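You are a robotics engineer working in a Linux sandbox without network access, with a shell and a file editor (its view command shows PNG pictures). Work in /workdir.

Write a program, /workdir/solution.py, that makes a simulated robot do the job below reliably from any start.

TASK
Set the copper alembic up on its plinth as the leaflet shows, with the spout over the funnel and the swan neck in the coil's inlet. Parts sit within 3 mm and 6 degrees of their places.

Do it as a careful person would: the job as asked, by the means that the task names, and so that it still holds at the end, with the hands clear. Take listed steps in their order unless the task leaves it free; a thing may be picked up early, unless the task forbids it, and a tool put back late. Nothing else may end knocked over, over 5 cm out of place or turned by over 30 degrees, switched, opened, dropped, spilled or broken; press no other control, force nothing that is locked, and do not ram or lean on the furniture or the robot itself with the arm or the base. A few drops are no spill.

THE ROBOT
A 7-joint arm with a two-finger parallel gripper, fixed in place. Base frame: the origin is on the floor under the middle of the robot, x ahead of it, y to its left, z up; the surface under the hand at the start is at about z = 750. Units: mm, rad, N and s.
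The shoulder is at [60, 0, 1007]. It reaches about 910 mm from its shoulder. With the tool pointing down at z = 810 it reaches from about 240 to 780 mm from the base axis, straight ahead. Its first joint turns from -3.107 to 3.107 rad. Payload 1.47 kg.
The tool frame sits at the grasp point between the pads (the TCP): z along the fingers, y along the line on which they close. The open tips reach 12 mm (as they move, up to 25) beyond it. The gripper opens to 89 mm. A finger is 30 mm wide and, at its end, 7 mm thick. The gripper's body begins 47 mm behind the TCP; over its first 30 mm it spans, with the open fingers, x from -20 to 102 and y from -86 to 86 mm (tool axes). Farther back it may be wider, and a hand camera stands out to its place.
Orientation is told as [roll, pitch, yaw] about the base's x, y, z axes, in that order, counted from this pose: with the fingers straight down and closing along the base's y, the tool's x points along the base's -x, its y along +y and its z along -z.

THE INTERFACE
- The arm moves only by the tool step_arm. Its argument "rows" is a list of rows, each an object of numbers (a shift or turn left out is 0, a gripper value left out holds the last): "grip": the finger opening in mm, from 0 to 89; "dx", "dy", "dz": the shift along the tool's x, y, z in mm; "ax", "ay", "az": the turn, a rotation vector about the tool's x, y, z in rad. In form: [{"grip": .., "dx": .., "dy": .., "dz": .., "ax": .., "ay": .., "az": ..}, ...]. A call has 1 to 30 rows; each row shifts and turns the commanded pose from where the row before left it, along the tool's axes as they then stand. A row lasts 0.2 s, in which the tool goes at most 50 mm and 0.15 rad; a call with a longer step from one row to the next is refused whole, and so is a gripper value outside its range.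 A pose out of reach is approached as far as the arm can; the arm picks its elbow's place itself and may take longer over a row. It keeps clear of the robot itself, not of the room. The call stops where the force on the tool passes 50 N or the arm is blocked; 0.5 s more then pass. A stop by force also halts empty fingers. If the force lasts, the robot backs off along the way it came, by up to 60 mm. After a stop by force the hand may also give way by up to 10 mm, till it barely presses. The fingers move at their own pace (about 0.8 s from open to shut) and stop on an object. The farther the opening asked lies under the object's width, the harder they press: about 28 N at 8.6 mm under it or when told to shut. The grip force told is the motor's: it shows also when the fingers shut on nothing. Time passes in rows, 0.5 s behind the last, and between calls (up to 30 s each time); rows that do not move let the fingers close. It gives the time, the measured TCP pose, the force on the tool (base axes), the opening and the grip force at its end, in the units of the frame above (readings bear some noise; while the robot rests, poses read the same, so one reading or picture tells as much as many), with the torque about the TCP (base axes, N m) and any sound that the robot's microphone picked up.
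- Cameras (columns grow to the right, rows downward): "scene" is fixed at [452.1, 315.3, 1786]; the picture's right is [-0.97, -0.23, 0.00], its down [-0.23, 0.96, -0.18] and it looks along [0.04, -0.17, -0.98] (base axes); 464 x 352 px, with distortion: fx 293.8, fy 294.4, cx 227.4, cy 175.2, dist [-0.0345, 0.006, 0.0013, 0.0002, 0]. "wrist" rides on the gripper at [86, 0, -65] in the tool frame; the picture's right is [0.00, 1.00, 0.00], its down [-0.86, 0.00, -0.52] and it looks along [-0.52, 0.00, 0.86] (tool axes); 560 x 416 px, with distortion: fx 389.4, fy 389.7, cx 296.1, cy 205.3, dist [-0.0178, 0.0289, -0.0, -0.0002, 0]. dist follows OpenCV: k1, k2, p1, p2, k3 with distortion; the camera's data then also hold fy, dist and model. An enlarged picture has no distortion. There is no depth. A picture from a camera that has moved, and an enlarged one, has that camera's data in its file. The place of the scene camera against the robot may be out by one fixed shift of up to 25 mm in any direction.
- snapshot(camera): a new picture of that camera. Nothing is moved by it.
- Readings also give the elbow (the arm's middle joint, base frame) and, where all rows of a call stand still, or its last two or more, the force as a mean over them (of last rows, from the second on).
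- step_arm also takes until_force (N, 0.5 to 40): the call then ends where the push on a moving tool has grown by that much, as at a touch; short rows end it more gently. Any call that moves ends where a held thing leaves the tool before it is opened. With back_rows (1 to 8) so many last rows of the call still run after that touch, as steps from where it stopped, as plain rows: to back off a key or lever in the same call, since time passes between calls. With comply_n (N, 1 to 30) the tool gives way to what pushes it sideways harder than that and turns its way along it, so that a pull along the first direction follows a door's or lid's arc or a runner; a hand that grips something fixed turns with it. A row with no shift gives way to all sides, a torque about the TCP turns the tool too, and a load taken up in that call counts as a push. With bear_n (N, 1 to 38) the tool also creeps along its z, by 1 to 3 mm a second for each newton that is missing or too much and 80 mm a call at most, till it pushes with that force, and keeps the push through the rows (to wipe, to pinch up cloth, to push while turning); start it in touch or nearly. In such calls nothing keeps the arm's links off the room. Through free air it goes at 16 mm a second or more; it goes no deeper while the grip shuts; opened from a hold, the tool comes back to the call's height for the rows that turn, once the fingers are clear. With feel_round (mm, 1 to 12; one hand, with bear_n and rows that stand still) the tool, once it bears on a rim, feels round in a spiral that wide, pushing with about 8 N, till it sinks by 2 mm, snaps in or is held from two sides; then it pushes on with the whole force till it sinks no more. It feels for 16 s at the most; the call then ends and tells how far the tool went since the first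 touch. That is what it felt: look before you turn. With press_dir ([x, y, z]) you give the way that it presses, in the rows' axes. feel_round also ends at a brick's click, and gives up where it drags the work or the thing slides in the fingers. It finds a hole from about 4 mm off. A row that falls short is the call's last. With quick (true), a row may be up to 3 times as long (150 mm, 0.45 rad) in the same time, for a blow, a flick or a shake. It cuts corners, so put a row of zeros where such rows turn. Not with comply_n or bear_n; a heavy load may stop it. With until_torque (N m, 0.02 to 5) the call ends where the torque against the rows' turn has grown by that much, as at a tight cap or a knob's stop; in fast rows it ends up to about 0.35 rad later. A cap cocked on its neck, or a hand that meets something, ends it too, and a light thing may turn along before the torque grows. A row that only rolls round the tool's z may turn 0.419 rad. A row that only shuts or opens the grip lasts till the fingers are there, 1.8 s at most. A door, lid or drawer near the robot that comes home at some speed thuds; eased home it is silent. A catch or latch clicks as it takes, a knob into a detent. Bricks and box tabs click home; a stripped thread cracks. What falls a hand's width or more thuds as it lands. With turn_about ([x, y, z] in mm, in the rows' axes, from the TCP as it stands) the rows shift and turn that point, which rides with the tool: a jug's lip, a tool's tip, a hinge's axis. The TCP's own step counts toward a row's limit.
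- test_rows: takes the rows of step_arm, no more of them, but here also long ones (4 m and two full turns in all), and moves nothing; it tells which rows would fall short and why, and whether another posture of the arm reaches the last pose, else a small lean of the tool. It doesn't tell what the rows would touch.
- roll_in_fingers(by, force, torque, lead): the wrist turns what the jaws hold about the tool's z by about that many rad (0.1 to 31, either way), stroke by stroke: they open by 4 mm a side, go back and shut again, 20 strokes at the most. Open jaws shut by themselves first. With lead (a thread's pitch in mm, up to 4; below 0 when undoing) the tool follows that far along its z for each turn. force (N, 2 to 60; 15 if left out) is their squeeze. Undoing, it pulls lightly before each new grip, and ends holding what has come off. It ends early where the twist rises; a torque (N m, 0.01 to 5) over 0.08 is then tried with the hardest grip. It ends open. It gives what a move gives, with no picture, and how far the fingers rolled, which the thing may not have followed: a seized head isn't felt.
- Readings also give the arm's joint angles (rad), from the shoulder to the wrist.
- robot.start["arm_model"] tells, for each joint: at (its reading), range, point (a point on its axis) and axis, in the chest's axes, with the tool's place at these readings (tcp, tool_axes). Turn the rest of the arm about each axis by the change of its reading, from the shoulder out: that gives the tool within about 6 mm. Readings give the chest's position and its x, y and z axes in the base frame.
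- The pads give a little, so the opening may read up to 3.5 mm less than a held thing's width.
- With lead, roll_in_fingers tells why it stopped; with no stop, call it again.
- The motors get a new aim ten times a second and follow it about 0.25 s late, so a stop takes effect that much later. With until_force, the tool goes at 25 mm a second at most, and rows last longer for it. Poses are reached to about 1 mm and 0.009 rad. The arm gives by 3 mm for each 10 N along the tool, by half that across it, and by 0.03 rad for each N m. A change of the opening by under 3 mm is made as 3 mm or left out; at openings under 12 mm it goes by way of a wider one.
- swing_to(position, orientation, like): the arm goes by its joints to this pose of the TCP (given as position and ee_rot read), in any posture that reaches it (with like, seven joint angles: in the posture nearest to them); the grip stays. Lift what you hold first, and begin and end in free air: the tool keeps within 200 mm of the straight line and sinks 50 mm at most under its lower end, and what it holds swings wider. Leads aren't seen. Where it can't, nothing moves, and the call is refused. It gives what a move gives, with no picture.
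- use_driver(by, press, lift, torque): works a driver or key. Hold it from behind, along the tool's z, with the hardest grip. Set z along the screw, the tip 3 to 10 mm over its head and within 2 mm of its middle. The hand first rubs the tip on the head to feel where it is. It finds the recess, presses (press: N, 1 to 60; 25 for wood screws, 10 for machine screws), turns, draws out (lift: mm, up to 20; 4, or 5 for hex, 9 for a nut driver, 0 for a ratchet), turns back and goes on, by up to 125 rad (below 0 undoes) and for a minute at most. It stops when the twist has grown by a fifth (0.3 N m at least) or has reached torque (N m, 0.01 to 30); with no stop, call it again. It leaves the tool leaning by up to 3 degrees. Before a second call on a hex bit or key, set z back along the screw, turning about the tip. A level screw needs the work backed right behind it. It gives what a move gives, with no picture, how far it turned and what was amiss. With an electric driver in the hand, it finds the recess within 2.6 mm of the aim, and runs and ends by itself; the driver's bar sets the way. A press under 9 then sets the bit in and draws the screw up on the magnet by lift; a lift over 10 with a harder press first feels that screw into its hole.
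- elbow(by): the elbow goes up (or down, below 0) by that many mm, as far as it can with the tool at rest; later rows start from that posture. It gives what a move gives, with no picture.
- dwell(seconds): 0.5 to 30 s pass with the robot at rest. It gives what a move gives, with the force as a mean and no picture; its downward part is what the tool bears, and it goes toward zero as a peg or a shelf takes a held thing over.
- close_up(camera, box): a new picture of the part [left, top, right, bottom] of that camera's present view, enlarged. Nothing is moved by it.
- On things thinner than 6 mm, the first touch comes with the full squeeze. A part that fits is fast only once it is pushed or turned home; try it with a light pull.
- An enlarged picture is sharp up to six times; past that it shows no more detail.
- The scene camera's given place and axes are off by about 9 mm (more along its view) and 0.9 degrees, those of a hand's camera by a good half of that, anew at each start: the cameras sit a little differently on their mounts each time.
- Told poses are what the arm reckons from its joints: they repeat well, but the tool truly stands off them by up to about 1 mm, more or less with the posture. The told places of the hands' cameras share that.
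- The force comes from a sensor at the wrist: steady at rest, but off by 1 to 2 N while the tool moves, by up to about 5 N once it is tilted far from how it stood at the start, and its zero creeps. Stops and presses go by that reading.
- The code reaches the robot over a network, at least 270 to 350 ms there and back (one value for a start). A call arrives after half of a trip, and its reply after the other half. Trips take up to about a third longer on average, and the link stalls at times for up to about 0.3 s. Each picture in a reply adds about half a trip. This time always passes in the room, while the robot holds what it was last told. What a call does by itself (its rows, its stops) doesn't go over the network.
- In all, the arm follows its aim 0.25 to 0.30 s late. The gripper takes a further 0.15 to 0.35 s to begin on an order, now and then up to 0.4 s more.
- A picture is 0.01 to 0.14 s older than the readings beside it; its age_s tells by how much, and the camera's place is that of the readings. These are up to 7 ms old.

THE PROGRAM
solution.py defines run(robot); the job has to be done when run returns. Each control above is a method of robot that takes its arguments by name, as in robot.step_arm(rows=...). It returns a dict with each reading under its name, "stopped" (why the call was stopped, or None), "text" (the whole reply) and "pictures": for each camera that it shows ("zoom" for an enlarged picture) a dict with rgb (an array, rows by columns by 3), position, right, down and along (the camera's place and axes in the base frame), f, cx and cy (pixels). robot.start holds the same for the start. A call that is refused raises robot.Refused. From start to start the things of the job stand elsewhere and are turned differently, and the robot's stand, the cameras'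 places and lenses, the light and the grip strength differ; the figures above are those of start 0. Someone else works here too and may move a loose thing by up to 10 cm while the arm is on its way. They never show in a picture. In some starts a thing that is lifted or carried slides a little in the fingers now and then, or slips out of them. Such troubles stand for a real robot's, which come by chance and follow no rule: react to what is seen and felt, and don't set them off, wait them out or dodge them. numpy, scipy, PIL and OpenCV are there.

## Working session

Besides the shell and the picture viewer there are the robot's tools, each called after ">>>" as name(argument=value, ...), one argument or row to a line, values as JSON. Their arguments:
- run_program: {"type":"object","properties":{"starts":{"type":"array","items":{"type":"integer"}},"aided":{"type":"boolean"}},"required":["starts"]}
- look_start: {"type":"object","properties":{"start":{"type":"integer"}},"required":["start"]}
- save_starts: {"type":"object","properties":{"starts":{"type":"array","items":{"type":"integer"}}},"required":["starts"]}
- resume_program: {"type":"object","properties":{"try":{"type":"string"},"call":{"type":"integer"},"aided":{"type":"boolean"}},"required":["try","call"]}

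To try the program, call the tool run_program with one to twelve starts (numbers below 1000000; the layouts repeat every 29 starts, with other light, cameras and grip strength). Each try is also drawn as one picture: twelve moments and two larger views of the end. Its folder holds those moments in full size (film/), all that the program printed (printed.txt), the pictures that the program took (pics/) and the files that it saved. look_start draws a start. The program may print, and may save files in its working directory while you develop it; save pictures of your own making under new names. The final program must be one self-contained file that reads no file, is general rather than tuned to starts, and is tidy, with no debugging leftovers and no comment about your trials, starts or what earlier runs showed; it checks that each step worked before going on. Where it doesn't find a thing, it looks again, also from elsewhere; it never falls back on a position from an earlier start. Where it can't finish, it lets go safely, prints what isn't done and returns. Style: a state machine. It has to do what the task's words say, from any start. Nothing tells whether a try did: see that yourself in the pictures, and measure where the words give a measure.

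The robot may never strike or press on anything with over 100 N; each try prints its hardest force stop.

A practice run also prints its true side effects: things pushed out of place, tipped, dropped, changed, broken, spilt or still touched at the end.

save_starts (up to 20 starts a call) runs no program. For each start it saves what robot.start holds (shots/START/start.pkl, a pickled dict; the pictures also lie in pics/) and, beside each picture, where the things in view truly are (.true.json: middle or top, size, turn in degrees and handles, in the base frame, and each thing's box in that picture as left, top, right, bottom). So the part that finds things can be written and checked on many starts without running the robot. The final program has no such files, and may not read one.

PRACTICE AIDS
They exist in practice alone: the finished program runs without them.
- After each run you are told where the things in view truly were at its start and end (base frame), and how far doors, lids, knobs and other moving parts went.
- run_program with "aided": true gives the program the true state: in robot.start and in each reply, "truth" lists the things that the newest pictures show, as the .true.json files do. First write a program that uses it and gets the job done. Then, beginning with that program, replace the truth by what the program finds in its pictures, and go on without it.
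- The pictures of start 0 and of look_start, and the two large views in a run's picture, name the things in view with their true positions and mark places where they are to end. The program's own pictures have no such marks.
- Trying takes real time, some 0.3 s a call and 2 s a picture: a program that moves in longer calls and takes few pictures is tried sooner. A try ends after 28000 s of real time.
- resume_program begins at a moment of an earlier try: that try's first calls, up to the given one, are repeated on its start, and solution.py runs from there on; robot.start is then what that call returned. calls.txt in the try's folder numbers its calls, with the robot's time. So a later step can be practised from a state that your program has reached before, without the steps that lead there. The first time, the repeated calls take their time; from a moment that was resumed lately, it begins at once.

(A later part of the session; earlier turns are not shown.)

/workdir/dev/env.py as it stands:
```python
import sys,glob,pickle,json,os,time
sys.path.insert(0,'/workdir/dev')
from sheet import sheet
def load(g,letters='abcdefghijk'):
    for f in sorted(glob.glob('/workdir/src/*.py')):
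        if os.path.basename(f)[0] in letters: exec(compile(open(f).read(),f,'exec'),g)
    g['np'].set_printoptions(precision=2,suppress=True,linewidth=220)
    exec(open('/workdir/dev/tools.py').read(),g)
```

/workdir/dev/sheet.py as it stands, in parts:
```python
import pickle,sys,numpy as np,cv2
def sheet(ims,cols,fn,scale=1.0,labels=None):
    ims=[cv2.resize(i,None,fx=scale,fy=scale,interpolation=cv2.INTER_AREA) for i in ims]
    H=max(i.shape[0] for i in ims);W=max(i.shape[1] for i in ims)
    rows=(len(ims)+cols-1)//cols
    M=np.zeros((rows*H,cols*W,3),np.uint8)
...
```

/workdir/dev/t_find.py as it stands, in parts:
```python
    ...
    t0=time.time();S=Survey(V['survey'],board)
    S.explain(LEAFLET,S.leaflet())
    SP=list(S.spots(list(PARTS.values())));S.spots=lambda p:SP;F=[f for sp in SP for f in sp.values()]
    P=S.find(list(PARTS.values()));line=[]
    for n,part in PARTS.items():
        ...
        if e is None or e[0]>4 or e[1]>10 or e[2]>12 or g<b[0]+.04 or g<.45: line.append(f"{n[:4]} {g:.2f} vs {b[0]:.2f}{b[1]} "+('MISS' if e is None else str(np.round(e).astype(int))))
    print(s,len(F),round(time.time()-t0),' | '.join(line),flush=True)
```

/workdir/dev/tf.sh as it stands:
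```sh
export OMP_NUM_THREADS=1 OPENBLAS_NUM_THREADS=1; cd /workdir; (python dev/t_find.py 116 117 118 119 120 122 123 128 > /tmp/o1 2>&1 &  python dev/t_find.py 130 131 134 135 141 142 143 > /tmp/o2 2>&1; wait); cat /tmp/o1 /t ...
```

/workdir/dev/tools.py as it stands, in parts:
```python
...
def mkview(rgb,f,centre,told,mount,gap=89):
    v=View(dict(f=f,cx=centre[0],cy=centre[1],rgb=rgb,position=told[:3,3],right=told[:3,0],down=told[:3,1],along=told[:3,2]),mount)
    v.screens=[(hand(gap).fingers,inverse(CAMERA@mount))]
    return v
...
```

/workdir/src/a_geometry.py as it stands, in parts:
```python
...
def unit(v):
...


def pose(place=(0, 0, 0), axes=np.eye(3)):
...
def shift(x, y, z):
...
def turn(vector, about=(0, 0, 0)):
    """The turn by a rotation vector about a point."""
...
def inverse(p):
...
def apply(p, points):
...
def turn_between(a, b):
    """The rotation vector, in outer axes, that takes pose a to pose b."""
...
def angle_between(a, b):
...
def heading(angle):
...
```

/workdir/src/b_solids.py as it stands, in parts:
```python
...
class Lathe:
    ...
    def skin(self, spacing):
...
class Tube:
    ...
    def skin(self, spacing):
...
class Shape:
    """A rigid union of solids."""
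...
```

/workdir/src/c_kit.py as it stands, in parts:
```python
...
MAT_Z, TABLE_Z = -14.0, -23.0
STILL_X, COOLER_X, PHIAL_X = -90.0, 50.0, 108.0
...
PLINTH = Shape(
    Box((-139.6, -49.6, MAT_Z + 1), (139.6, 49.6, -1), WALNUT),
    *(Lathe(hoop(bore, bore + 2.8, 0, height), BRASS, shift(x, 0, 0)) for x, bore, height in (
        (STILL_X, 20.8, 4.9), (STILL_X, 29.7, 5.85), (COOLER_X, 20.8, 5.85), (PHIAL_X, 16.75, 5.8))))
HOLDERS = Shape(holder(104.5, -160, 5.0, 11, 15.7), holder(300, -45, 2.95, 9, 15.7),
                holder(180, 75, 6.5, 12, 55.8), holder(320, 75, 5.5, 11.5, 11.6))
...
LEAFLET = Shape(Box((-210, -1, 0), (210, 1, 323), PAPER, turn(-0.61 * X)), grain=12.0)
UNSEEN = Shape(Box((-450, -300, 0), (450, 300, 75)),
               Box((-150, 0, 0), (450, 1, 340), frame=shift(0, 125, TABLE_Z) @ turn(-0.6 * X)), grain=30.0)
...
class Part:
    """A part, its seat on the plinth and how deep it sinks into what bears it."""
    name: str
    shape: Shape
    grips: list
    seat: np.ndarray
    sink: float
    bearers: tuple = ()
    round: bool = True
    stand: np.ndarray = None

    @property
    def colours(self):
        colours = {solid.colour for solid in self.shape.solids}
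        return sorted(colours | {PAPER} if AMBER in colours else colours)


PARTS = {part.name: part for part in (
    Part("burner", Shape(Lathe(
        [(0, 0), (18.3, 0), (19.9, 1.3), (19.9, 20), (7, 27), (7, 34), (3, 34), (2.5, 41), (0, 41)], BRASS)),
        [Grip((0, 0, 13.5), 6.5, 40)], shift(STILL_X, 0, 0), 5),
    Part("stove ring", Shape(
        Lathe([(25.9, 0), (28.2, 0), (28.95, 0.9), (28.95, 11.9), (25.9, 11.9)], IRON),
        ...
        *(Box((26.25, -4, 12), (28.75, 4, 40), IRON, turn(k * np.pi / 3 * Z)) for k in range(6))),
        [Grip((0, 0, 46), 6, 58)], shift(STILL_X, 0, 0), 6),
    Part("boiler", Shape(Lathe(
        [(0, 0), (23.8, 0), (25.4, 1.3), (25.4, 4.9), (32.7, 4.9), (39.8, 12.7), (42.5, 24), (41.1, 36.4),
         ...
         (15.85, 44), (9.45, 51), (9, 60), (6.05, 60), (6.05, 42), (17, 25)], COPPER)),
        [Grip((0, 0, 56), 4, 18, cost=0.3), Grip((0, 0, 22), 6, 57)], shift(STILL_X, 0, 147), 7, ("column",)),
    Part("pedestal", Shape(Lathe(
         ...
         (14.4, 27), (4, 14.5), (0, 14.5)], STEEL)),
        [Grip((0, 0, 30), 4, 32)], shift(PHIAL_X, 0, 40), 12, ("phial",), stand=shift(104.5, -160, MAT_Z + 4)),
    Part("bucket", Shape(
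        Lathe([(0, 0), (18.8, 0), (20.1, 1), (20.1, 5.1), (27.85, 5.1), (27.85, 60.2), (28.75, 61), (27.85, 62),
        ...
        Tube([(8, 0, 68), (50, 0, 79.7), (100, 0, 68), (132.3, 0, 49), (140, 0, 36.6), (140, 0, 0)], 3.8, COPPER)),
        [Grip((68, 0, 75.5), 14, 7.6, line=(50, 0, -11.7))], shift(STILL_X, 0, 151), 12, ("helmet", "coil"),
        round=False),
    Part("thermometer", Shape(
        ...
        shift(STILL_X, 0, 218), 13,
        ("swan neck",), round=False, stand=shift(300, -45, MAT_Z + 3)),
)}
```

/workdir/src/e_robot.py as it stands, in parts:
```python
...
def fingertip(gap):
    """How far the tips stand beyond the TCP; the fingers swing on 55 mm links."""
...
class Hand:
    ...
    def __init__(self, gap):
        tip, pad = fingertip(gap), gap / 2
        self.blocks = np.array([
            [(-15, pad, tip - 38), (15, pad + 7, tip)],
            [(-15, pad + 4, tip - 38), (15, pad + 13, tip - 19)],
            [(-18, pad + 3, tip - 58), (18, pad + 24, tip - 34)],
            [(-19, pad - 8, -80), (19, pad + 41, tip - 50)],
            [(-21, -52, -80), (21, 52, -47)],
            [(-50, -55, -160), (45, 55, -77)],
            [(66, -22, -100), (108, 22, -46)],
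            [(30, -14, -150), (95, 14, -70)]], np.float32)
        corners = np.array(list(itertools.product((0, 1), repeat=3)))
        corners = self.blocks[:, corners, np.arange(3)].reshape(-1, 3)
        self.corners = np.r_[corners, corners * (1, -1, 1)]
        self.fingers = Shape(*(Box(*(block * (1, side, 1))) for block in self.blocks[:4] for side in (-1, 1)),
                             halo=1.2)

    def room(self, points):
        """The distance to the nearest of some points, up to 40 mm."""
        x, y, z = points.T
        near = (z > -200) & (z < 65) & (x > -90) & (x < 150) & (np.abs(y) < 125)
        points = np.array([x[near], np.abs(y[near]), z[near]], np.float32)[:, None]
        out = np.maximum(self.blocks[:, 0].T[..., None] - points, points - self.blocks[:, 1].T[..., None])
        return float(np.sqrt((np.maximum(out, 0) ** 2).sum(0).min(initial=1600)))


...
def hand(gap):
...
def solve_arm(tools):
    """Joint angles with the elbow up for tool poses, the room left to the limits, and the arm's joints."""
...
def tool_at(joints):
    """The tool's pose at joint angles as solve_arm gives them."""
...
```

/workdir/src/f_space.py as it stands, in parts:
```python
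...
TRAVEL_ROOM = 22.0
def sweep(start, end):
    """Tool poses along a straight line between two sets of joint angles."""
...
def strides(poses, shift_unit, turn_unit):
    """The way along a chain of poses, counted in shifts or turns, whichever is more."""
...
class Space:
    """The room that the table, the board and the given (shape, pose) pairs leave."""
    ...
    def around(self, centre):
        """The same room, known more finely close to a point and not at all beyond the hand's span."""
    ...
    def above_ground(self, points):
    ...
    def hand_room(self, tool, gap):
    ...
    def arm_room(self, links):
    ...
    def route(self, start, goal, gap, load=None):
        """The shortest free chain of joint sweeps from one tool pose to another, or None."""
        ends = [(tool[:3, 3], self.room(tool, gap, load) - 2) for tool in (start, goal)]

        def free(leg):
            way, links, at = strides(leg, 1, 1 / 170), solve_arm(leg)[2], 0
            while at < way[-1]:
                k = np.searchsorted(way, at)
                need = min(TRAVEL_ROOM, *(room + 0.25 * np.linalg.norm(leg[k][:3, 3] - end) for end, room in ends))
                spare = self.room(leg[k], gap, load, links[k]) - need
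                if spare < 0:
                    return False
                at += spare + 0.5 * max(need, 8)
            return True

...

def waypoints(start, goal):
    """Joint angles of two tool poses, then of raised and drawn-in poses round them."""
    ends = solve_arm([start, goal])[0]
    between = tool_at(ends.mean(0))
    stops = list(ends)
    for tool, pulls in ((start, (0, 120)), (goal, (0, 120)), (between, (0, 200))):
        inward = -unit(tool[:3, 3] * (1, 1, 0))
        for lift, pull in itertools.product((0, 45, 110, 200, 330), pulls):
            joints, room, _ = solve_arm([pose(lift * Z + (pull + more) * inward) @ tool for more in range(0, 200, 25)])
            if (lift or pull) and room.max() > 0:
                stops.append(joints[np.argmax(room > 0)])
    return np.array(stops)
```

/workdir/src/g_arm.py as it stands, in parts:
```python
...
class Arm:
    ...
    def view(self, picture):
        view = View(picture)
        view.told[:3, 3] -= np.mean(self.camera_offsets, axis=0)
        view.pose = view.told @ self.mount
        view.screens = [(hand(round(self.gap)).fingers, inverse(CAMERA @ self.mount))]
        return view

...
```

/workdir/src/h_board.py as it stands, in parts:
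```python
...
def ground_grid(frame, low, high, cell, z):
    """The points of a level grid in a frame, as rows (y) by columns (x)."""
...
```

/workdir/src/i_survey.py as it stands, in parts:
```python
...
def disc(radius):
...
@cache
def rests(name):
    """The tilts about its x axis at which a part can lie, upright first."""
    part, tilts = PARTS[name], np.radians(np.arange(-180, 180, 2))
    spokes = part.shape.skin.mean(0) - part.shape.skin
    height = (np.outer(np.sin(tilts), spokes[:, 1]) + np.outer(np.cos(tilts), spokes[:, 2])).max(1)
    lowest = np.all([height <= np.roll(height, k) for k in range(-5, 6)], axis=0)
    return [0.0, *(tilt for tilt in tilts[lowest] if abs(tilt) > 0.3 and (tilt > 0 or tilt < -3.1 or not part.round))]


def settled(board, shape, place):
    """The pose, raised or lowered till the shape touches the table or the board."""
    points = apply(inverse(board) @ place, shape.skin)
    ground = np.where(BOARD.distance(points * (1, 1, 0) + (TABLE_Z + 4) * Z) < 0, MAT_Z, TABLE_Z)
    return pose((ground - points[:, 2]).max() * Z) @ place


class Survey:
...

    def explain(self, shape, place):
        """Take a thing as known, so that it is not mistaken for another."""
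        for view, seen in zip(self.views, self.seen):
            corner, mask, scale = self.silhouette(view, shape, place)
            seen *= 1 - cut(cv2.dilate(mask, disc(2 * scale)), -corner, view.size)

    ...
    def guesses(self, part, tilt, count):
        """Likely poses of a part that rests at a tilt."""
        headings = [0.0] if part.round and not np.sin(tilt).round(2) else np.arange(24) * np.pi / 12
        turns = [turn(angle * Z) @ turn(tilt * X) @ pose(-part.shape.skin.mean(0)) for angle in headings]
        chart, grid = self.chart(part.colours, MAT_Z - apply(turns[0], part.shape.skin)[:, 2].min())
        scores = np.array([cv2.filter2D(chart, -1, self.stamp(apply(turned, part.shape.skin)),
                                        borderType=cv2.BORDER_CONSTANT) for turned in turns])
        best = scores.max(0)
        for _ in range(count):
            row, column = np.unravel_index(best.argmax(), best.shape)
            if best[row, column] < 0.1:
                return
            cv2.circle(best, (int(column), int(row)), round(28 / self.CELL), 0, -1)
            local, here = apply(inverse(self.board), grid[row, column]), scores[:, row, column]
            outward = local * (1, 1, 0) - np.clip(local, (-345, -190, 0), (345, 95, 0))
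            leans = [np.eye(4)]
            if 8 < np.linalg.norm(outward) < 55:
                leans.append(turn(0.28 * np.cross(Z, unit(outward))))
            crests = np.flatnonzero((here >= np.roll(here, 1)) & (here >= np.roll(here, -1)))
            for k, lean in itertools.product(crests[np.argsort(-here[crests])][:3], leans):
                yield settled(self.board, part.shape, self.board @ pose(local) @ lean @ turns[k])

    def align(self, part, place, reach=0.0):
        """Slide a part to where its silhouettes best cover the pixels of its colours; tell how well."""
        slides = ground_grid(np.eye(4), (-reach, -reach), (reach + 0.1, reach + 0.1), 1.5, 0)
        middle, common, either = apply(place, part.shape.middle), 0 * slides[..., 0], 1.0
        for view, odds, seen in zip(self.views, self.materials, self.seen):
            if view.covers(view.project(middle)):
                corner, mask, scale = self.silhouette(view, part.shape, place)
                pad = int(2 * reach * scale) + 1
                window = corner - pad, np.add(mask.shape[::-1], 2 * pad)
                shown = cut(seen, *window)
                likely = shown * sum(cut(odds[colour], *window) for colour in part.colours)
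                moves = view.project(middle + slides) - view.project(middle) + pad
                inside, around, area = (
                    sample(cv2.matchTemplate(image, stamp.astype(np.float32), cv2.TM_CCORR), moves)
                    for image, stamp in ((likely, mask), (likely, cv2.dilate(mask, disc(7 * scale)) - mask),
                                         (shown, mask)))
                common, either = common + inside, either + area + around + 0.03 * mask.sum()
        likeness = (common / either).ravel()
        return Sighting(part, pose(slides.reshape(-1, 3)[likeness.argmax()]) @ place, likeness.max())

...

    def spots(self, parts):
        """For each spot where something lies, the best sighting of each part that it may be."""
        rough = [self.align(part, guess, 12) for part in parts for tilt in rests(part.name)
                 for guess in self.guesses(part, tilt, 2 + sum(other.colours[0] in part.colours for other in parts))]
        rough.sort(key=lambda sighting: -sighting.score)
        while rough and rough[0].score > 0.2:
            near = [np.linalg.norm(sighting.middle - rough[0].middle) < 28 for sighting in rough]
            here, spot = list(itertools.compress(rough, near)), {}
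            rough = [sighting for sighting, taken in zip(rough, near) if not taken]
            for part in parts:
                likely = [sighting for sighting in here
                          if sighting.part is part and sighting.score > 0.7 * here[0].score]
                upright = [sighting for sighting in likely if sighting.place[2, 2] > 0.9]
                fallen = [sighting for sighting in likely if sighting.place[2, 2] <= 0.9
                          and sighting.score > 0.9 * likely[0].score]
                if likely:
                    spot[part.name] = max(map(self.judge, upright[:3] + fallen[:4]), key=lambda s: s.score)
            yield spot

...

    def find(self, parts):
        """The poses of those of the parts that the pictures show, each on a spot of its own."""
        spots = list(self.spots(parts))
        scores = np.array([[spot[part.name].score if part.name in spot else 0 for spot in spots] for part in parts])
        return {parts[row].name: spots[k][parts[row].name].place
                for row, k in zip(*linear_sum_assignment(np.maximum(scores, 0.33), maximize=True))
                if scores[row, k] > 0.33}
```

```bash
cd /workdir && python - <<'EOF'
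s=open('src/f_space.py').read()
old=s[s.index("        def free(leg):"):s.index("def waypoints")]
new='''        def length(a, b):
            leg = legs[a, b] = sweep(stops[a], stops[b])
            way, links, at = strides(leg, 1, 1 / 170), solve_arm(leg)[2], 0
            while at < way[-1]:
                k = np.searchsorted(way, at)
                need = min(TRAVEL_ROOM, *(room + 0.25 * np.linalg.norm(leg[k][:3, 3] - end) for end, room in ends))
                spare = self.room(leg[k], gap, load, links[k]) - need
                if spare < 0:
                    return np.inf
                at += spare + 0.5 * max(need, 8)
            return lengths[a, b]

        stops, legs = waypoints(start, goal), {}
        places = np.array([tool_at(joints)[:3, 3] for joints in stops])
        lengths = (40 + np.linalg.norm(places - places[:, None], axis=-1)
                   + 50 * np.linalg.norm(stops - stops[:, None], axis=-1))
        return [legs[pair] for pair in shortest_way(lengths, length)]


def shortest_way(lengths, measure):
    """The pairs of nodes on the shortest way from node 0 to node 1; none if there is no way.

    lengths holds lower bounds, and measure(a, b) gives a true length.
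    """
    measured = set()
    while True:
        before, chain = dijkstra(lengths, indices=0, return_predecessors=True)[1], [1]
        while chain[0] > 0:
            chain.insert(0, before[chain[0]])
        pairs = list(itertools.pairwise(chain)) if chain[0] == 0 else []
        doubtful = [pair for pair in pairs if pair not in measured]
        if not doubtful:
            return pairs
        measured.add(doubtful[0])
        lengths[doubtful[0]] = measure(*doubtful[0])


'''
s=s.replace(old,new).replace("from one tool pose to another, or None.","from one tool pose to another; empty if there is none.")
open('src/f_space.py','w').write(s)

s=open('src/c_kit.py').read()
s=s.replace('''    """A part, its seat on the plinth and how deep it sinks into what bears it."""''','''    """A part and its seat on the plinth.

    sink is how deep it fits into what bears it, and covers how much of the
    way down before that leads over another part. stand is its holder's seat.
    """''')
s=s.replace('''    round: bool = True
''','''    covers: float = 0.0
    round: bool = True
''')
s=s.replace("shift(STILL_X, 0, 0), 6),\n    Part(\"boiler\"","shift(STILL_X, 0, 0), 6, covers=35),\n    Part(\"boiler\"")
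s=s.replace('''shift(STILL_X, 0, 147), 7, ("column",)),''','''shift(STILL_X, 0, 147), 7, ("column",),
        covers=17),''')
open('src/c_kit.py','w').write(s)
EOF
cat > src/j_planning.py <<'EOF'
# ------------------------------------------------------------ planning grasps

BACK_OFF, SLACK, LEAST_ROOM, TRANSFER_COST = 42.0, 12.0, 2.0, 2.5


def spins(count, axis=Z, about=(0, 0, 0)):
    return np.array([turn(2 * np.pi * k / count * axis, about) for k in range(count)])


class Holds:
    """The ways to hold a part: tool poses in its frame, with their widths and costs."""

    def __init__(self, part):
        self.part, found = part, []
        for grip in part.grips:
            line, across, tip = unit(grip.line), np.array(grip.across or Y, float), fingertip(grip.width)
            contact = grip.middle + np.outer(np.linspace(-grip.half, grip.half, 41), line)
            square = pose(grip.middle, np.c_[np.cross(line, across), across, -line])
            turns = spins(1 if part.round else 2 if grip.across else 24, line, grip.middle)
            for lean, depth, aside in itertools.product(spins(36, Y), (0, 3, 6, 9, 13, 18), (0, -6, 6, -11, 11)):
                tool = square @ lean @ shift(aside, 0, depth - tip)
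                x, _, z = apply(inverse(tool), contact).T
                length = 2 * grip.half * np.mean((np.abs(x) < 13.5) & (z < tip - 1.5) & (z > tip - 30))
                if length > 3:
                    cost = grip.cost + 5 / min(length, 16) + 0.015 * abs(aside) + 0.01 * abs(depth - 9)
                    found += [(spun, grip.width, cost + 0.4 * (1 + spun[2, 2])) for spun in turns @ tool]
        self.tools, self.widths, self.costs = map(np.array, zip(*found))
        self.sure = set()

    def confirm(self, k):
        """Rule a hold out if the part is in the hand's way; tell whether that was checked before."""
        if k in self.sure:
            return True
        self.sure.add(k)
        points, width = apply(inverse(self.tools[k]), self.part.shape.fine_skin), self.widths[k]
        if not hand(width + 1.5).room(points) or any(hand(width + SLACK).room(points + back * Z) < 3.5
                                                     for back in (0, 12, 24, 36)):
            self.costs[k] = np.inf
        return False


@cache
def holds_of(name):
    return Holds(PARTS[name])


class Rest:
    """A pose at which a part rests, and what each hold costs there.

    The part fits sink mm deep into its bearers, and is free rise mm above its rest.
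    """

    def __init__(self, part, place, space, bearers=(), sink=0.0, rise=0.0):
        self.part, self.place, self.bearers, self.sink, self.rise = part, place, bearers, sink, rise
        self.holds, self.space = holds_of(part.name), space.around(apply(place, part.grips[0].middle))
        self.places = place @ spins(24 if part.round else 1)
        tools = self.places @ self.holds.tools[:, None]
        self.ground, self.costs = np.full((2, *tools.shape[:2]), np.inf)
        self.links, self.sure = np.zeros((*tools.shape[:2], 3, 4, 3)), np.zeros(tools.shape[:2], bool)
        for width in np.unique(self.holds.widths):
            which = (self.holds.widths == width)[:, None] & (tools[..., 2, 2] < 0.1)
            corners = np.r_[hand(width).corners[:8], hand(width + SLACK).corners]
            corners = corners @ tools[which, :3, :3].transpose(0, 2, 1) + tools[which, None, :3, 3]
            self.ground[which] = space.above_ground(corners).min(1)
        which = (self.ground > LEAST_ROOM) & (self.ground < np.inf)
        joints, room, links = solve_arm(self.stations(tools[which]))
        room, joints = room.reshape(-1, 3).min(1), joints[::3]
        self.links[which] = links.reshape(-1, 3, 4, 3)
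        self.costs[which] = np.where(room > 0.03, np.maximum(0, 0.5 - room) + np.abs(joints[:, [4, 6]]) @ (0.15, 0.05)
                                     + self.squeeze(self.ground[which]), np.inf)
        self.best = self.costs.min(1)

    @staticmethod
    def squeeze(room):
        return 3 / np.minimum(room, 12)

    def stations(self, tool):
        """The tool at the part, backed off from it, and with the part lifted."""
        return np.stack([tool, tool @ shift(0, 0, -BACK_OFF), shift(0, 0, self.rise + 25) @ tool], -3)

    def spun(self, k):
        """Of the poses that are all the same to the part, the best for a hold."""
        return self.places[self.costs[k].argmin()]

    def confirm(self, k):
        """Reckon a hold's cost with all that stands round it; tell whether that was done before."""
        at = k, self.costs[k].argmin()
        if self.sure[at]:
            return True
        width, space, room = self.holds.widths[k], self.space, self.ground[at]
        there, back, up = self.stations(self.spun(k) @ self.holds.tools[k])
        for tool, gap, spare in ((there, width + SLACK, 0), (there, width, 0), (back, width + SLACK, 4), (up, width, 2),
                                 ((there + back) / 2, width + SLACK, 0)):
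            if room > LEAST_ROOM:
                room = min(room, space.hand_room(tool, gap) - spare)
        if room > LEAST_ROOM:
            room = min(room, *(space.arm_room(links) - 5 for links in self.links[at]))
        self.costs[at] += self.squeeze(room) - self.squeeze(self.ground[at]) if room > LEAST_ROOM else np.inf
        self.sure[at], self.best[k] = True, self.costs[k].min()
        return False


@dataclass
class Transfer:
    """The first move of a plan: a hold, the part's pose before and after, and the whole plan's cost."""
    hold: np.ndarray
    width: float
    source: np.ndarray
    target: np.ndarray
    goal: Rest
    cost: float


def first_transfer(rests):
    """The first step of the best way to bring a part from the first rest to the second, by way of any others."""
    holds = rests[0].holds

    def through(a, b):
        return TRANSFER_COST + holds.costs + rests[a].best + rests[b].best

    def measure(a, b):
        while True:
            costs = through(a, b)
            k = costs.argmin()
            if costs[k] == np.inf or (holds.confirm(k) and rests[a].confirm(k) and rests[b].confirm(k)):
                chosen[a, b] = k
                return costs[k]

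    chosen, nodes = {}, range(len(rests))
    lengths = np.array([[through(a, b).min() for b in nodes] for a in nodes])
    way = shortest_way(lengths, measure)
    if not way:
        return None
    k, goal = chosen[way[0]], rests[way[0][1]]
    return Transfer(holds.tools[k], holds.widths[k], rests[0].spun(k), goal.spun(k), goal,
                    sum(lengths[pair] for pair in way))
EOF
cat > dev/t_plan.py <<'EOF'
import sys; sys.path.insert(0,'/workdir/dev')
from env import *; load(globals(),'abcdefghij')
L=pickle.load(open('dev/layouts.pkl','rb'))
def lean(t): return int(round(np.degrees(angle_between(t[:3,2],-Z))))
for k in [int(a) for a in sys.argv[1:]] or L:
    board,places=L[k];places=dict(places);line=[];t0=time.time()
    fixed=[(PLINTH,board),(HOLDERS,board),(LEAFLET,board@shift(150,200,TABLE_Z))]
    for n,part in PARTS.items():
        sp=Space(board,fixed+[(PARTS[m].shape,p) for m,p in places.items() if m!=n])
        t1=time.time()
        a=Rest(part,places[n],sp,rise=12*(n=='swan neck'));b=Rest(part,board@part.seat,sp,rise=part.sink+part.covers)
        t=first_transfer([a,b])
        if t is None: line.append(f"{n[:4]} NONE({np.isfinite(a.best).sum()},{np.isfinite(b.best).sum()})")
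        else: line.append(f"{n[:4]} {t.cost-TRANSFER_COST:.1f} w{t.width:.0f} {lean(t.source@t.hold)}>{lean(t.target@t.hold)}")
        if time.time()-t1>4: line[-1]+=f" [{time.time()-t1:.0f}s]"
        places[n]=board@part.seat
    print(k,round(board[0,3]),f"{time.time()-t0:.0f}s",'|'.join(line),flush=True)
EOF
export OMP_NUM_THREADS=1 OPENBLAS_NUM_THREADS=1; timeout 500 python dev/t_plan.py 0 1 2 4
```

```text
0 653 12s burn 1.8 w40 0>0|stov 0.9 w58 0>0|boil 0.9 w49 0>0|colu 1.0 w49 11>20|siev 1.6 w12 0>0|helm 1.4 w57 21>20|pede 1.1 w50 10>10|phia 1.3 w32 10>10|funn 1.2 w32 0>0|buck 0.8 w56 10>10|coil 1.5 w16 7>20|swan 1.0 w8 14>15|ther NONE(27,800)
1 554 13s burn 1.7 w40 0>0|stov 0.9 w58 10>10|boil 0.9 w49 0>0|colu 0.8 w49 0>0|siev 1.7 w12 0>0|helm 1.1 w57 10>10|pede 1.1 w50 10>10|phia 1.1 w32 10>10|funn 1.2 w32 10>10|buck 1.0 w56 10>10|coil 1.6 w16 22>40|swan 1.0 w8 3>3|ther 1.1 w12 10>10
2 752 10s burn 2.1 w40 13>20|stov 1.0 w58 10>10|boil 1.4 w49 20>30|colu 0.9 w49 10>10|siev 1.9 w12 13>30|helm NONE(207,911)|pede 1.2 w50 10>10|phia 1.2 w32 10>10|funn 1.4 w32 20>20|buck 1.0 w56 11>10|coil 1.5 w16 20>20|swan 1.4 w8 32>32|ther NONE(35,113)
4 703 11s burn 2.1 w40 10>30|stov 1.0 w58 16>0|boil 1.0 w49 10>10|colu 0.8 w49 0>0|siev 1.9 w12 9>30|helm 2.1 w57 25>40|pede 1.1 w50 0>0|phia 1.1 w32 10>10|funn 1.2 w32 0>0|buck 0.9 w56 1>0|coil 1.4 w16 10>10|swan 1.2 w8 21>22|ther NONE(49,509)
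```

```bash
cd /workdir && cat > src/k_scene.py <<'EOF'
# ------------------------------------------------------------------ the scene

HOLDER_DEPTH, EASY_COST = 12.0, 6.0


def rocked(shape, place):
    """The turn in which a shape comes to rest on level ground."""
    spokes = shape.skin.mean(0) - shape.skin
    for step in np.geomspace(0.1, 0.01, 16):
        options = [place, *(turn(step * heading(angle)) @ place for angle in np.arange(8) * np.pi / 4)]
        place = min(options, key=lambda option: (spokes @ option[2, :3]).max())
    return pose(axes=place[:3, :3])


def misfit(part, place, seat):
    """How far a part stands from a seat: sideways, in height and in angle."""
    away = apply(place, part.shape.middle) - apply(seat, part.shape.middle)
    angle = angle_between(place[:3, 2], seat[:3, 2]) if part.round else np.linalg.norm(turn_between(place, seat))
    return np.hypot(*away[:2]), abs(away[2]), angle


class Scene:
    """Where the board, the plinth, the leaflet and the parts were last seen."""

    def __init__(self, board, plinth):
        self.board, self.plinth, self.leaflet, self.places = board, plinth, None, {}

    def seat(self, part):
        return self.plinth @ part.seat

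    def seated(self, part):
        return part.name in self.places and np.less(misfit(part, self.places[part.name], self.seat(part)),
                                                    (3.0, 2.2, 0.09)).all()

    def to_do(self):
        return [part for part in PARTS.values() if not self.seated(part)]

    def things(self, without=None):
        leaflet = (UNSEEN, self.board) if self.leaflet is None else (LEAFLET, self.leaflet)
        return [(PLINTH, self.plinth), (HOLDERS, self.board), leaflet,
                *((PARTS[name].shape, place) for name, place in self.places.items() if PARTS[name] is not without)]

    def space(self, without=None):
        return Space(self.board, self.things(without))

    def when_due(self, part):
        """The scene as it will be when it is a part's turn."""
        later = copy.deepcopy(self)
        for earlier in itertools.takewhile(lambda other: other is not part, self.to_do()):
            later.places[earlier.name] = self.seat(earlier)
        return later

    def source(self, part):
        place = self.places[part.name]
        on_seat = misfit(part, place, self.seat(part))[0] < 25
        return Rest(part, place, self.space(part), rise=part.sink + part.covers if on_seat else HOLDER_DEPTH)

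    def destination(self, part):
        return Rest(part, self.seat(part), self.space(part), part.sink, part.sink + part.covers)

    def free_spots(self, part, space, count):
        """Roomy spots on the mat within easy reach."""
        edge = part.shape.radius + 5
        spots = ground_grid(self.board, (edge - 360, edge - 205), (360 - edge, 110 - edge), 15, MAT_Z).reshape(-1, 3)
        standing = space.cloud[len(space.rim):, :2]
        room = cKDTree(standing).query(spots[:, :2])[0] - part.shape.radius
        merit = np.where(room > 12, np.minimum(room, 70) - 0.12 * np.abs(np.hypot(*spots[:, :2].T) - 480), -np.inf)
        for _ in range(count):
            if merit.max() > -np.inf:
                best = spots[merit.argmax()]
                merit[np.linalg.norm(spots - best, axis=1) < 120] = -np.inf
                yield best

    def stages(self, part, space):
        """Rests at which a part can be put down to be taken in another way."""
        place = self.places[part.name]
        turns = [*spins(1 if part.round else 8)] if part.stands else []
        if place[2, 2] < 0.8:
            turns += [*spins(8) @ rocked(part.shape, place)]
        rests = [Rest(part, settled(self.board, part.shape, pose(spot - apply(turned, part.shape.middle)) @ turned), space)
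                 for spot in self.free_spots(part, space, 2) for turned in turns]
        if part.holder is not None:
            rests += [Rest(part, self.board @ part.holder @ turned, space, HOLDER_DEPTH, HOLDER_DEPTH)
                      for turned in spins(1 if part.round else 18)]
        return rests

    def plan(self, part):
        """The next transfer that brings a part towards its seat, or None."""
        ends = [self.source(part), self.destination(part)]
        transfer = first_transfer(ends)
        if transfer is None or transfer.cost > EASY_COST:
            transfer = first_transfer(ends + self.stages(part, self.space(part)))
        return transfer

    def plan_ahead(self, part):
        """A transfer that puts a part aside now, to where it can be reached when it is due, or None."""
        later = self.when_due(part)
        space = Space(self.board, self.things(part) + later.things(part))
        return first_transfer([self.source(part), later.destination(part), *self.stages(part, space)], direct=False)
EOF
python - <<'EOF'
s=open('/workdir/src/j_planning.py').read()
s=s.replace('''    The part fits sink mm deep into its bearers, and is free rise mm above its rest.''','''    The part fits sink mm deep into what bears it, and is free rise mm above its rest.''')
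s=s.replace('''    def __init__(self, part, place, space, bearers=(), sink=0.0, rise=0.0):
        self.part, self.place, self.bearers, self.sink, self.rise = part, place, bearers, sink, rise''','''    def __init__(self, part, place, space, sink=0.0, rise=0.0):
        self.part, self.place, self.sink, self.rise = part, place, sink, rise''')
s=s.replace("def first_transfer(rests):","def first_transfer(rests, direct=True):")
s=s.replace('''    way = shortest_way(lengths, measure)
''','''    if not direct:
        lengths[0, 1] = np.inf
    way = shortest_way(lengths, measure)
''')
open('/workdir/src/j_planning.py','w').write(s)
s=open('/workdir/src/c_kit.py').read()
s=s.replace("stand is its holder's seat.","holder is its seat in its\n    holder on the board; stands tells whether it stands safely without one.")
s=s.replace("    stand: np.ndarray = None\n","    stands: bool = True\n    holder: np.ndarray = None\n")
s=s.replace('("phial",), stand=shift(104.5','("phial",),\n        stands=False, holder=shift(104.5')
s=s.replace('round=False, stand=shift(300','round=False, stands=False, holder=shift(300')
s=s.replace('''("helmet", "coil"),
        round=False),''','''("helmet", "coil"),
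        round=False, stands=False),''')
open('/workdir/src/c_kit.py','w').write(s)
EOF
cat > dev/t_plan.py <<'EOF'
import sys; sys.path.insert(0,'/workdir/dev')
from env import *; load(globals(),'abcdefghijk')
L=pickle.load(open('dev/layouts.pkl','rb'))
def lean(t): return int(round(np.degrees(angle_between(t[:3,2],-Z))))
for k in [int(a) for a in sys.argv[1:]] or L:
    board,places=L[k];line=[];t0=time.time()
    S=Scene(board,board);S.places=dict(places);S.leaflet=board@shift(150,200,TABLE_Z)
    worry={}
    for part in S.to_do():
        t=S.when_due(part).plan(part)
        c=np.inf if t is None else t.cost
        if c>EASY_COST: worry[part.name]=c
    line.append(f"[{time.time()-t0:.0f}s "+str({n[:4]:round(float(c),1) for n,c in worry.items()})+']')
    for it in range(25):
        if not S.to_do(): break
        t=None
        for n,c in list(worry.items()):
            if PARTS[n] is S.to_do()[0]: del worry[n];continue
            e=S.plan_ahead(PARTS[n])
            if e: del worry[n]
            if e and e.cost<c-.7: t=e;part=PARTS[n];line.append('EARLY');break
        if t is None: part=S.to_do()[0];t=S.plan(part)
        n=part.name
        if t is None: line.append(f"{n[:4]} NONE");S.places[n]=S.seat(part);continue
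        S.places[n]=t.target
        if t.cost>4.4 or not S.seated(part) or n=='thermometer': line.append(f"{n[:4]} {t.cost:.1f} w{t.width:.0f} {lean(t.source@t.hold)}>{lean(t.target@t.hold)}"+('' if S.seated(part) else ' holder' if t.goal.sink else ' mat'))
    print(k,round(board[0,3]),f"{time.time()-t0:.0f}s",'|'.join(line),flush=True)
EOF
export OMP_NUM_THREADS=1 OPENBLAS_NUM_THREADS=1; (timeout 570 python dev/t_plan.py 0 1 2 3 4 5 6 7 8 9 10 11 12 13 14 >/tmp/o1 2>&1 & timeout 570 python dev/t_plan.py 15 16 17 18 19 20 21 22 23 24 25 26 27 28 >/tmp/o2 2>&1; wait); cat /tmp/o1 /tmp/o2
```

```text
0 653 27s [13s {'ther': 9.6}]|ther 9.6 w28 19>70 holder|ther 3.6 w28 10>10
1 554 26s [13s {}]|ther 3.6 w12 10>10
2 752 37s [13s {'helm': inf, 'ther': 18.2}]|EARLY|helm 8.0 w57 30>30 mat|burn 4.6 w40 13>20|siev 4.4 w12 13>30|ther 18.2 w28 2>0 mat|ther 12.7 w28 30>60 holder|ther 7.1 w12 10>10 holder|ther 3.7 w28 20>20
3 604 25s [12s {'ther': 9.6}]|burn 5.1 w40 30>30|ther 9.6 w28 32>60 holder|ther 3.4 w12 0>0
4 703 23s [11s {'ther': 9.9}]|burn 4.6 w40 10>30|siev 4.4 w12 9>30|helm 4.6 w57 25>40|ther 9.9 w28 20>70 holder|ther 3.8 w28 10>10
5 553 25s [12s {'ther': 9.1}]|ther 9.1 w28 30>60 holder|ther 3.5 w12 0>0
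6 605 43s [17s {'helm': 8.6, 'ther': 9.5}]|burn 4.6 w40 10>30|helm 8.6 w57 13>8 mat|helm 4.5 w57 33>90|ther 9.5 w28 29>60 holder|ther 3.4 w12 0>0
7 703 25s [12s {'ther': 9.7}]|siev 4.4 w12 4>20|helm 4.8 w57 45>60|ther 9.7 w28 29>60 holder|ther 3.7 w28 10>10
8 604 40s [13s {'ther': 15.9}]|burn 4.5 w40 10>10|siev 4.4 w12 26>40|ther 15.9 w28 40>40 mat|ther 9.0 w28 30>60 holder|ther 3.4 w12 0>0
9 603 38s [14s {'ther': 9.5}]|siev 4.5 w12 14>30|ther 9.5 w28 30>60 holder|ther 3.4 w12 0>0
10 603 39s [13s {'ther': 9.2}]|burn 4.4 w40 14>20|siev 4.5 w12 27>40|ther 9.2 w28 20>70 holder|ther 3.5 w12 0>0
11 553 28s [13s {'ther': 10.3}]|siev 4.5 w12 36>50|ther 10.3 w28 10>80 holder|ther 3.5 w12 0>0
12 603 36s [13s {'ther': 14.7}]|funn 4.6 w32 2>70|ther 14.7 w28 2>0 mat|ther 9.0 w28 30>60 holder|ther 3.4 w12 0>0
13 553 26s [13s {'ther': 15.5}]|EARLY|ther 9.5 w28 50>40 holder|siev 4.5 w12 33>40|ther 3.5 w12 10>10
14 604 48s [19s {'helm': 9.3, 'ther': 9.8}]|helm 9.3 w57 26>28 mat|helm 4.5 w57 33>90|ther 9.8 w28 21>70 holder|ther 3.4 w12 0>0
15 704 28s [13s {'ther': 9.1}]|helm 5.5 w18 70>70|ther 9.1 w28 29>60 holder|ther 3.7 w28 10>10
16 653 28s [14s {'ther': 9.6}]|siev 4.4 w12 9>30|ther 9.6 w28 50>40 holder|ther 3.4 w12 0>0
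17 603 30s [15s {'ther': 9.8}]|burn 4.5 w40 12>20|ther 9.8 w28 40>50 holder|ther 3.4 w12 0>0
18 604 34s [12s {'ther': 9.1}]|burn 4.7 w40 21>20|funn 5.0 w32 32>40|ther 9.1 w28 32>60 holder|ther 3.4 w12 0>0
19 603 21s [11s {}]|ther 3.7 w12 20>20
20 554 37s [13s {'ther': 9.5}]|burn 4.5 w40 10>10|ther 9.5 w28 30>60 holder|ther 3.5 w12 10>10
21 653 24s [12s {'ther': 9.2}]|burn 5.1 w40 34>30|ther 9.2 w28 30>60 holder|ther 3.6 w12 0>0
22 654 34s [12s {'ther': 9.0}]|siev 4.4 w12 15>30|ther 9.0 w28 30>60 holder|ther 3.4 w12 0>0
23 462 42s [13s {'ther': 9.5}]|ther 9.5 w28 30>60 holder|ther 3.4 w12 0>0
24 703 40s [14s {'ther': 9.5}]|burn 4.6 w40 16>30|siev 4.4 w12 13>30|ther 9.5 w28 30>60 holder|ther 3.7 w28 10>10
25 653 26s [12s {'ther': 14.5}]|funn 5.9 w32 4>70|ther 14.5 w28 3>0 mat|ther 8.9 w28 30>60 holder|ther 3.4 w12 0>0
26 603 39s [17s {'colu': 8.6, 'ther': 10.1}]|burn 4.4 w40 10>10|colu 8.6 w49 30>30 mat|siev 4.5 w12 13>30|ther 10.1 w28 32>70 holder|ther 3.5 w12 0>0
27 391 29s [14s {'ther': 15.0}]|ther 15.0 w28 1>0 mat|ther 9.1 w28 30>60 holder|ther 3.5 w12 0>0
28 654 36s [12s {'ther': 14.8}]|ther 14.8 w28 0>0 mat|ther 9.0 w28 30>60 holder|ther 3.5 w12 0>0
```

```bash
cd /workdir
python - <<'EOF'
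import re
s=open('/workdir/src/e_robot.py').read()
old=s[s.index("        self.fingers = Shape("):s.index("    def room(self, points):")]
s=s.replace(old,'''        self.fingers = np.r_[self.blocks[:4], self.blocks[:4, ::-1] * (1, -1, 1)]
        self.fingers = np.stack([self.fingers.min(1) - 1.0, self.fingers.max(1) + 1.0])

    def hides(self, points, eye):
        """Which points lie behind the fingers, seen from the eye."""
        crossings = (self.fingers[:, :, None] - eye) / (points - eye + 1e-9)
        return (crossings.min(0).max(-1) < np.minimum(crossings.max(0).min(-1), 1)).any(0)

''')
open('/workdir/src/e_robot.py','w').write(s)
s=open('/workdir/src/g_arm.py').read()
s=s.replace("hand(round(self.gap)).fingers,","hand(round(self.gap)),")
open('/workdir/src/g_arm.py','w').write(s)
s=open('/workdir/dev/tools.py').read()
s=s.replace("hand(gap).fingers,","hand(gap),")
open('/workdir/dev/tools.py','w').write(s)

s=open('/workdir/src/j_planning.py').read()
old=s[s.index("class Holds:"):s.index("class Rest:")]
new='''class Holds:
    """Ways to hold a part: tool poses in its frame, with their widths and costs."""

    def __init__(self, part, ways, least_room=2.0):
        self.part, self.least_room, self.sure = part, least_room, set()
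        self.tools, self.widths, self.costs = map(np.array, zip(*ways))

    def confirm(self, k):
        """Rule a hold out if the part is in the hand's way; tell whether that was checked before."""
        if k in self.sure:
            return True
        self.sure.add(k)
        points, width = apply(inverse(self.tools[k]), self.part.shape.fine_skin), self.widths[k]
        if not hand(width + 1.5).room(points) or any(hand(width + SLACK).room(points + back * Z) < 3.5
                                                     for back in (0, 12, 24, 36)):
            self.costs[k] = np.inf
        return False


@cache
def all_holds(name):
    """A part's holds; those with a long line of contact in the middle of the pads cost least."""
    part, ways = PARTS[name], []
    for grip in part.grips:
        line, across, tip = unit(grip.line), np.array(grip.across or Y, float), fingertip(grip.width)
        contact = grip.middle + np.outer(np.linspace(-grip.half, grip.half, 41), line)
        square = pose(grip.middle, np.c_[np.cross(line, across), across, -line])
        turns = spins(1 if part.round else 2 if grip.across else 24, line, grip.middle)
        for lean, depth, aside in itertools.product(spins(36, Y), (0, 3, 6, 9, 13, 18), (0, -6, 6, -11, 11)):
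            tool = square @ lean @ shift(aside, 0, depth - tip)
            x, _, z = apply(inverse(tool), contact).T
            length = 2 * grip.half * np.mean((np.abs(x) < 13.5) & (z < tip - 1.5) & (z > tip - 30))
            if length > 3:
                cost = grip.cost + 5 / min(length, 16) + 0.015 * abs(aside) + 0.01 * abs(depth - 9)
                ways += [(spun, grip.width, cost + 0.4 * (1 + spun[2, 2])) for spun in turns @ tool]
    return Holds(part, ways)


'''
s=s.replace(old,new)
s=s.replace('''    def __init__(self, part, place, space, sink=0.0, rise=0.0):
        self.part, self.place, self.sink, self.rise = part, place, sink, rise
        self.holds, self.space = holds_of(part.name), space.around(apply(place, part.grips[0].middle))
        self.places = place @ spins(24 if part.round else 1)''','''    def __init__(self, holds, place, space, sink=0.0, rise=0.0):
        self.holds, self.sink, self.rise = holds, sink, rise
        self.space = space.around(apply(place, holds.part.grips[0].middle))
        self.places = place @ spins(24 if holds.part.round else 1)''')
s=s.replace("self.holds.tools[:, None]","holds.tools[:, None]").replace("np.unique(self.holds.widths)","np.unique(holds.widths)").replace("which = (self.holds.widths == width)","which = (holds.widths == width)")
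s=s.replace("which = (self.ground > LEAST_ROOM)","which = (self.ground > holds.least_room)")
s=s.replace("width, space, room = self.holds.widths[k], self.space, self.ground[at]","width, least, space, room = self.holds.widths[k], self.holds.least_room, self.space, self.ground[at]")
s=s.replace("room > LEAST_ROOM","room > least")
s=s.replace("BACK_OFF, SLACK, LEAST_ROOM, TRANSFER_COST = 42.0, 12.0, 2.0, 2.5","BACK_OFF, LIFT, SLACK, TRANSFER_COST = 42.0, 25.0, 12.0, 2.5").replace("self.rise + 25","self.rise + LIFT")
open('/workdir/src/j_planning.py','w').write(s)

s=open('/workdir/src/k_scene.py').read()
s=s.replace('''        return Rest(part, place, self.space(part), rise=part.sink + part.covers if on_seat else HOLDER_DEPTH)

    def destination(self, part):
        return Rest(part, self.seat(part), self.space(part), part.sink, part.sink + part.covers)
''','''        return Rest(all_holds(part.name), place, self.space(part),
                    rise=part.sink + part.covers if on_seat else HOLDER_DEPTH)

    def destination(self, holds):
        part = holds.part
        return Rest(holds, self.seat(part), self.space(part), part.sink, part.sink + part.covers)
''')
s=s.replace('''    def stages(self, part, space):
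        """Rests at which a part can be put down to be taken in another way."""
        place = self.places[part.name]
''','''    def stages(self, holds, space):
        """Rests at which a part can be put down to be taken in another way."""
        part, place = holds.part, self.places[holds.part.name]
''')
s=s.replace("rests = [Rest(part, settled","rests = [Rest(holds, settled").replace("rests += [Rest(part, self.board","rests += [Rest(holds, self.board")
s=s.replace('''        ends = [self.source(part), self.destination(part)]
''','''        holds = all_holds(part.name)
        ends = [self.source(part), self.destination(holds)]
''').replace("self.stages(part, self.space(part))","self.stages(holds, self.space(part))")
s=s.replace("        later = self.when_due(part)\n","        holds, later = all_holds(part.name), self.when_due(part)\n").replace("later.destination(part), *self.stages(part, space)]","later.destination(holds), *self.stages(holds, space)]")
open('/workdir/src/k_scene.py','w').write(s)
EOF
export OMP_NUM_THREADS=1 OPENBLAS_NUM_THREADS=1; python dev/t_plan.py 2
```

```text
2 752 35s [12s {'helm': inf, 'ther': 18.2}]|EARLY|helm 8.0 w57 30>30 mat|burn 4.6 w40 13>20|siev 4.4 w12 13>30|ther 18.2 w28 2>0 mat|ther 12.7 w28 30>60 holder|ther 7.1 w12 10>10 holder|ther 3.7 w28 20>20
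```

```bash
cd /workdir && python - <<'EOF'
s=open('src/i_survey.py').read()
old=s[s.index("@cache\ndef rests"):s.index("def settled")]
s=s.replace(old,'''def resting_tilts(part, fallen):
    """The tilts about its x axis at which a part is looked for, either as it usually rests or fallen over."""
    if part.flat:
        return np.radians([0, 90, -90])
    tilts = [0, 68, 90, 112, 180] + ([] if part.round else [-68, -90, -112])
    return np.radians(tilts if fallen else tilts[:1])


''')
s=s.replace('''    def explain(self, shape, place):''','''    def explain(self, shape, place, margin=2.0):''').replace("disc(2 * scale)), -corner","disc(margin * scale)), -corner")
s=s.replace('''            for k, lean in itertools.product(crests[np.argsort(-here[crests])][:3], leans):
''','''            crests = crests[np.argsort(-here[crests])][:3]
            for k, lean in itertools.product({*crests, (crests[0] + 12) % len(turns)}, leans):
''')
s=s.replace("either + area + around + 0.03 * mask.sum()","either + area + around + 0.03 * mask.sum()")
s=s.replace('''    def spots(self, parts):''','''    def spots(self, parts, fallen):''').replace("for tilt in rests(part.name)","for tilt in resting_tilts(part, fallen)")
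s=s.replace("rough[0].score > 0.2:","rough[0].score > 0.27:")
old=s[s.index("    def find(self, parts):"):]
s=s.replace(old,'''    def find(self, parts):
        """The poses of those of the parts that the pictures show; the plain cases are settled first."""
        found = {}
        for fallen, least in ((False, 0.56), (True, 0.35)):
            parts = [part for part in parts if part.name not in found]
            spots = list(self.spots(parts, fallen))
            scores = [[spot[part.name].score if part.name in spot else 0 for spot in spots] for part in parts]
            scores = np.reshape(scores, (len(parts), len(spots)))
            for row, k in zip(*linear_sum_assignment(np.maximum(scores, 0.33), maximize=True)):
                if scores[row, k] > least:
                    found[parts[row].name] = spots[k][parts[row].name].place
                    self.explain(parts[row].shape, found[parts[row].name])
        return found
''')
open('src/i_survey.py','w').write(s)
s=open('src/c_kit.py').read()
s=s.replace("    stands: bool = True\n","    flat: bool = False\n    stands: bool = True\n")
s=s.replace("round=False, stands=False","round=False, flat=True, stands=False")
open('src/c_kit.py','w').write(s)
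s=open('dev/t_find.py').read()
s=s.replace("S.explain(LEAFLET,S.leaflet())","S.explain(LEAFLET,S.leaflet(),8);S.explain(PLINTH,board);S.explain(HOLDERS,board,0)")
s=s.replace("""    SP=list(S.spots(list(PARTS.values())));S.spots=lambda p:SP;F=[f for sp in SP for f in sp.values()]
""","""    F=[];sp0=S.spots;second=[]
    def sp(p,fallen):
        r=list(sp0(p,fallen));F.extend(f for x in r for f in x.values())
        if fallen: second.extend(q.name[:4] for q in p)
        return r
    S.spots=sp
""").replace("print(s,len(F),","print(s,len(F),second,")
open('dev/t_find.py','w').write(s)
EOF
sh dev/tf.sh
```

```text
116 57 ['phia'] 15 coil 0.59 vs 0.57colu [0 0 0]
117 64 ['stov', 'ther'] 14 coil 0.62 vs 0.60colu [0 0 0]
118 57 ['stov', 'phia'] 14 
119 64 ['phia'] 14 
120 63 ['stov'] 14 helm 0.64 vs 0.67helm* [0 0 0]
122 61 ['helm', 'coil'] 17 coil 0.55 vs 0.60colu [1 0 0]
123 61 ['phia'] 12 coil 0.65 vs 0.62colu [0 0 0]
128 57 ['phia', 'funn'] 13 
130 57 ['stov'] 13 helm 0.00 vs 0.63helm* [ 14 121   0] | swan 0.00 vs 0.51swan* [  5   5 175]
131 56 ['stov', 'phia'] 13 
134 62 ['stov', 'phia', 'funn'] 15 phia 0.45 vs 0.36phia* [0 0 0]
135 61 ['phia', 'ther'] 15 
141 54 ['stov', 'funn'] 14 coil 0.57 vs 0.54colu [0 0 0]
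142 59 ['stov', 'colu', 'phia'] 14 
143 60 [] 12 
```

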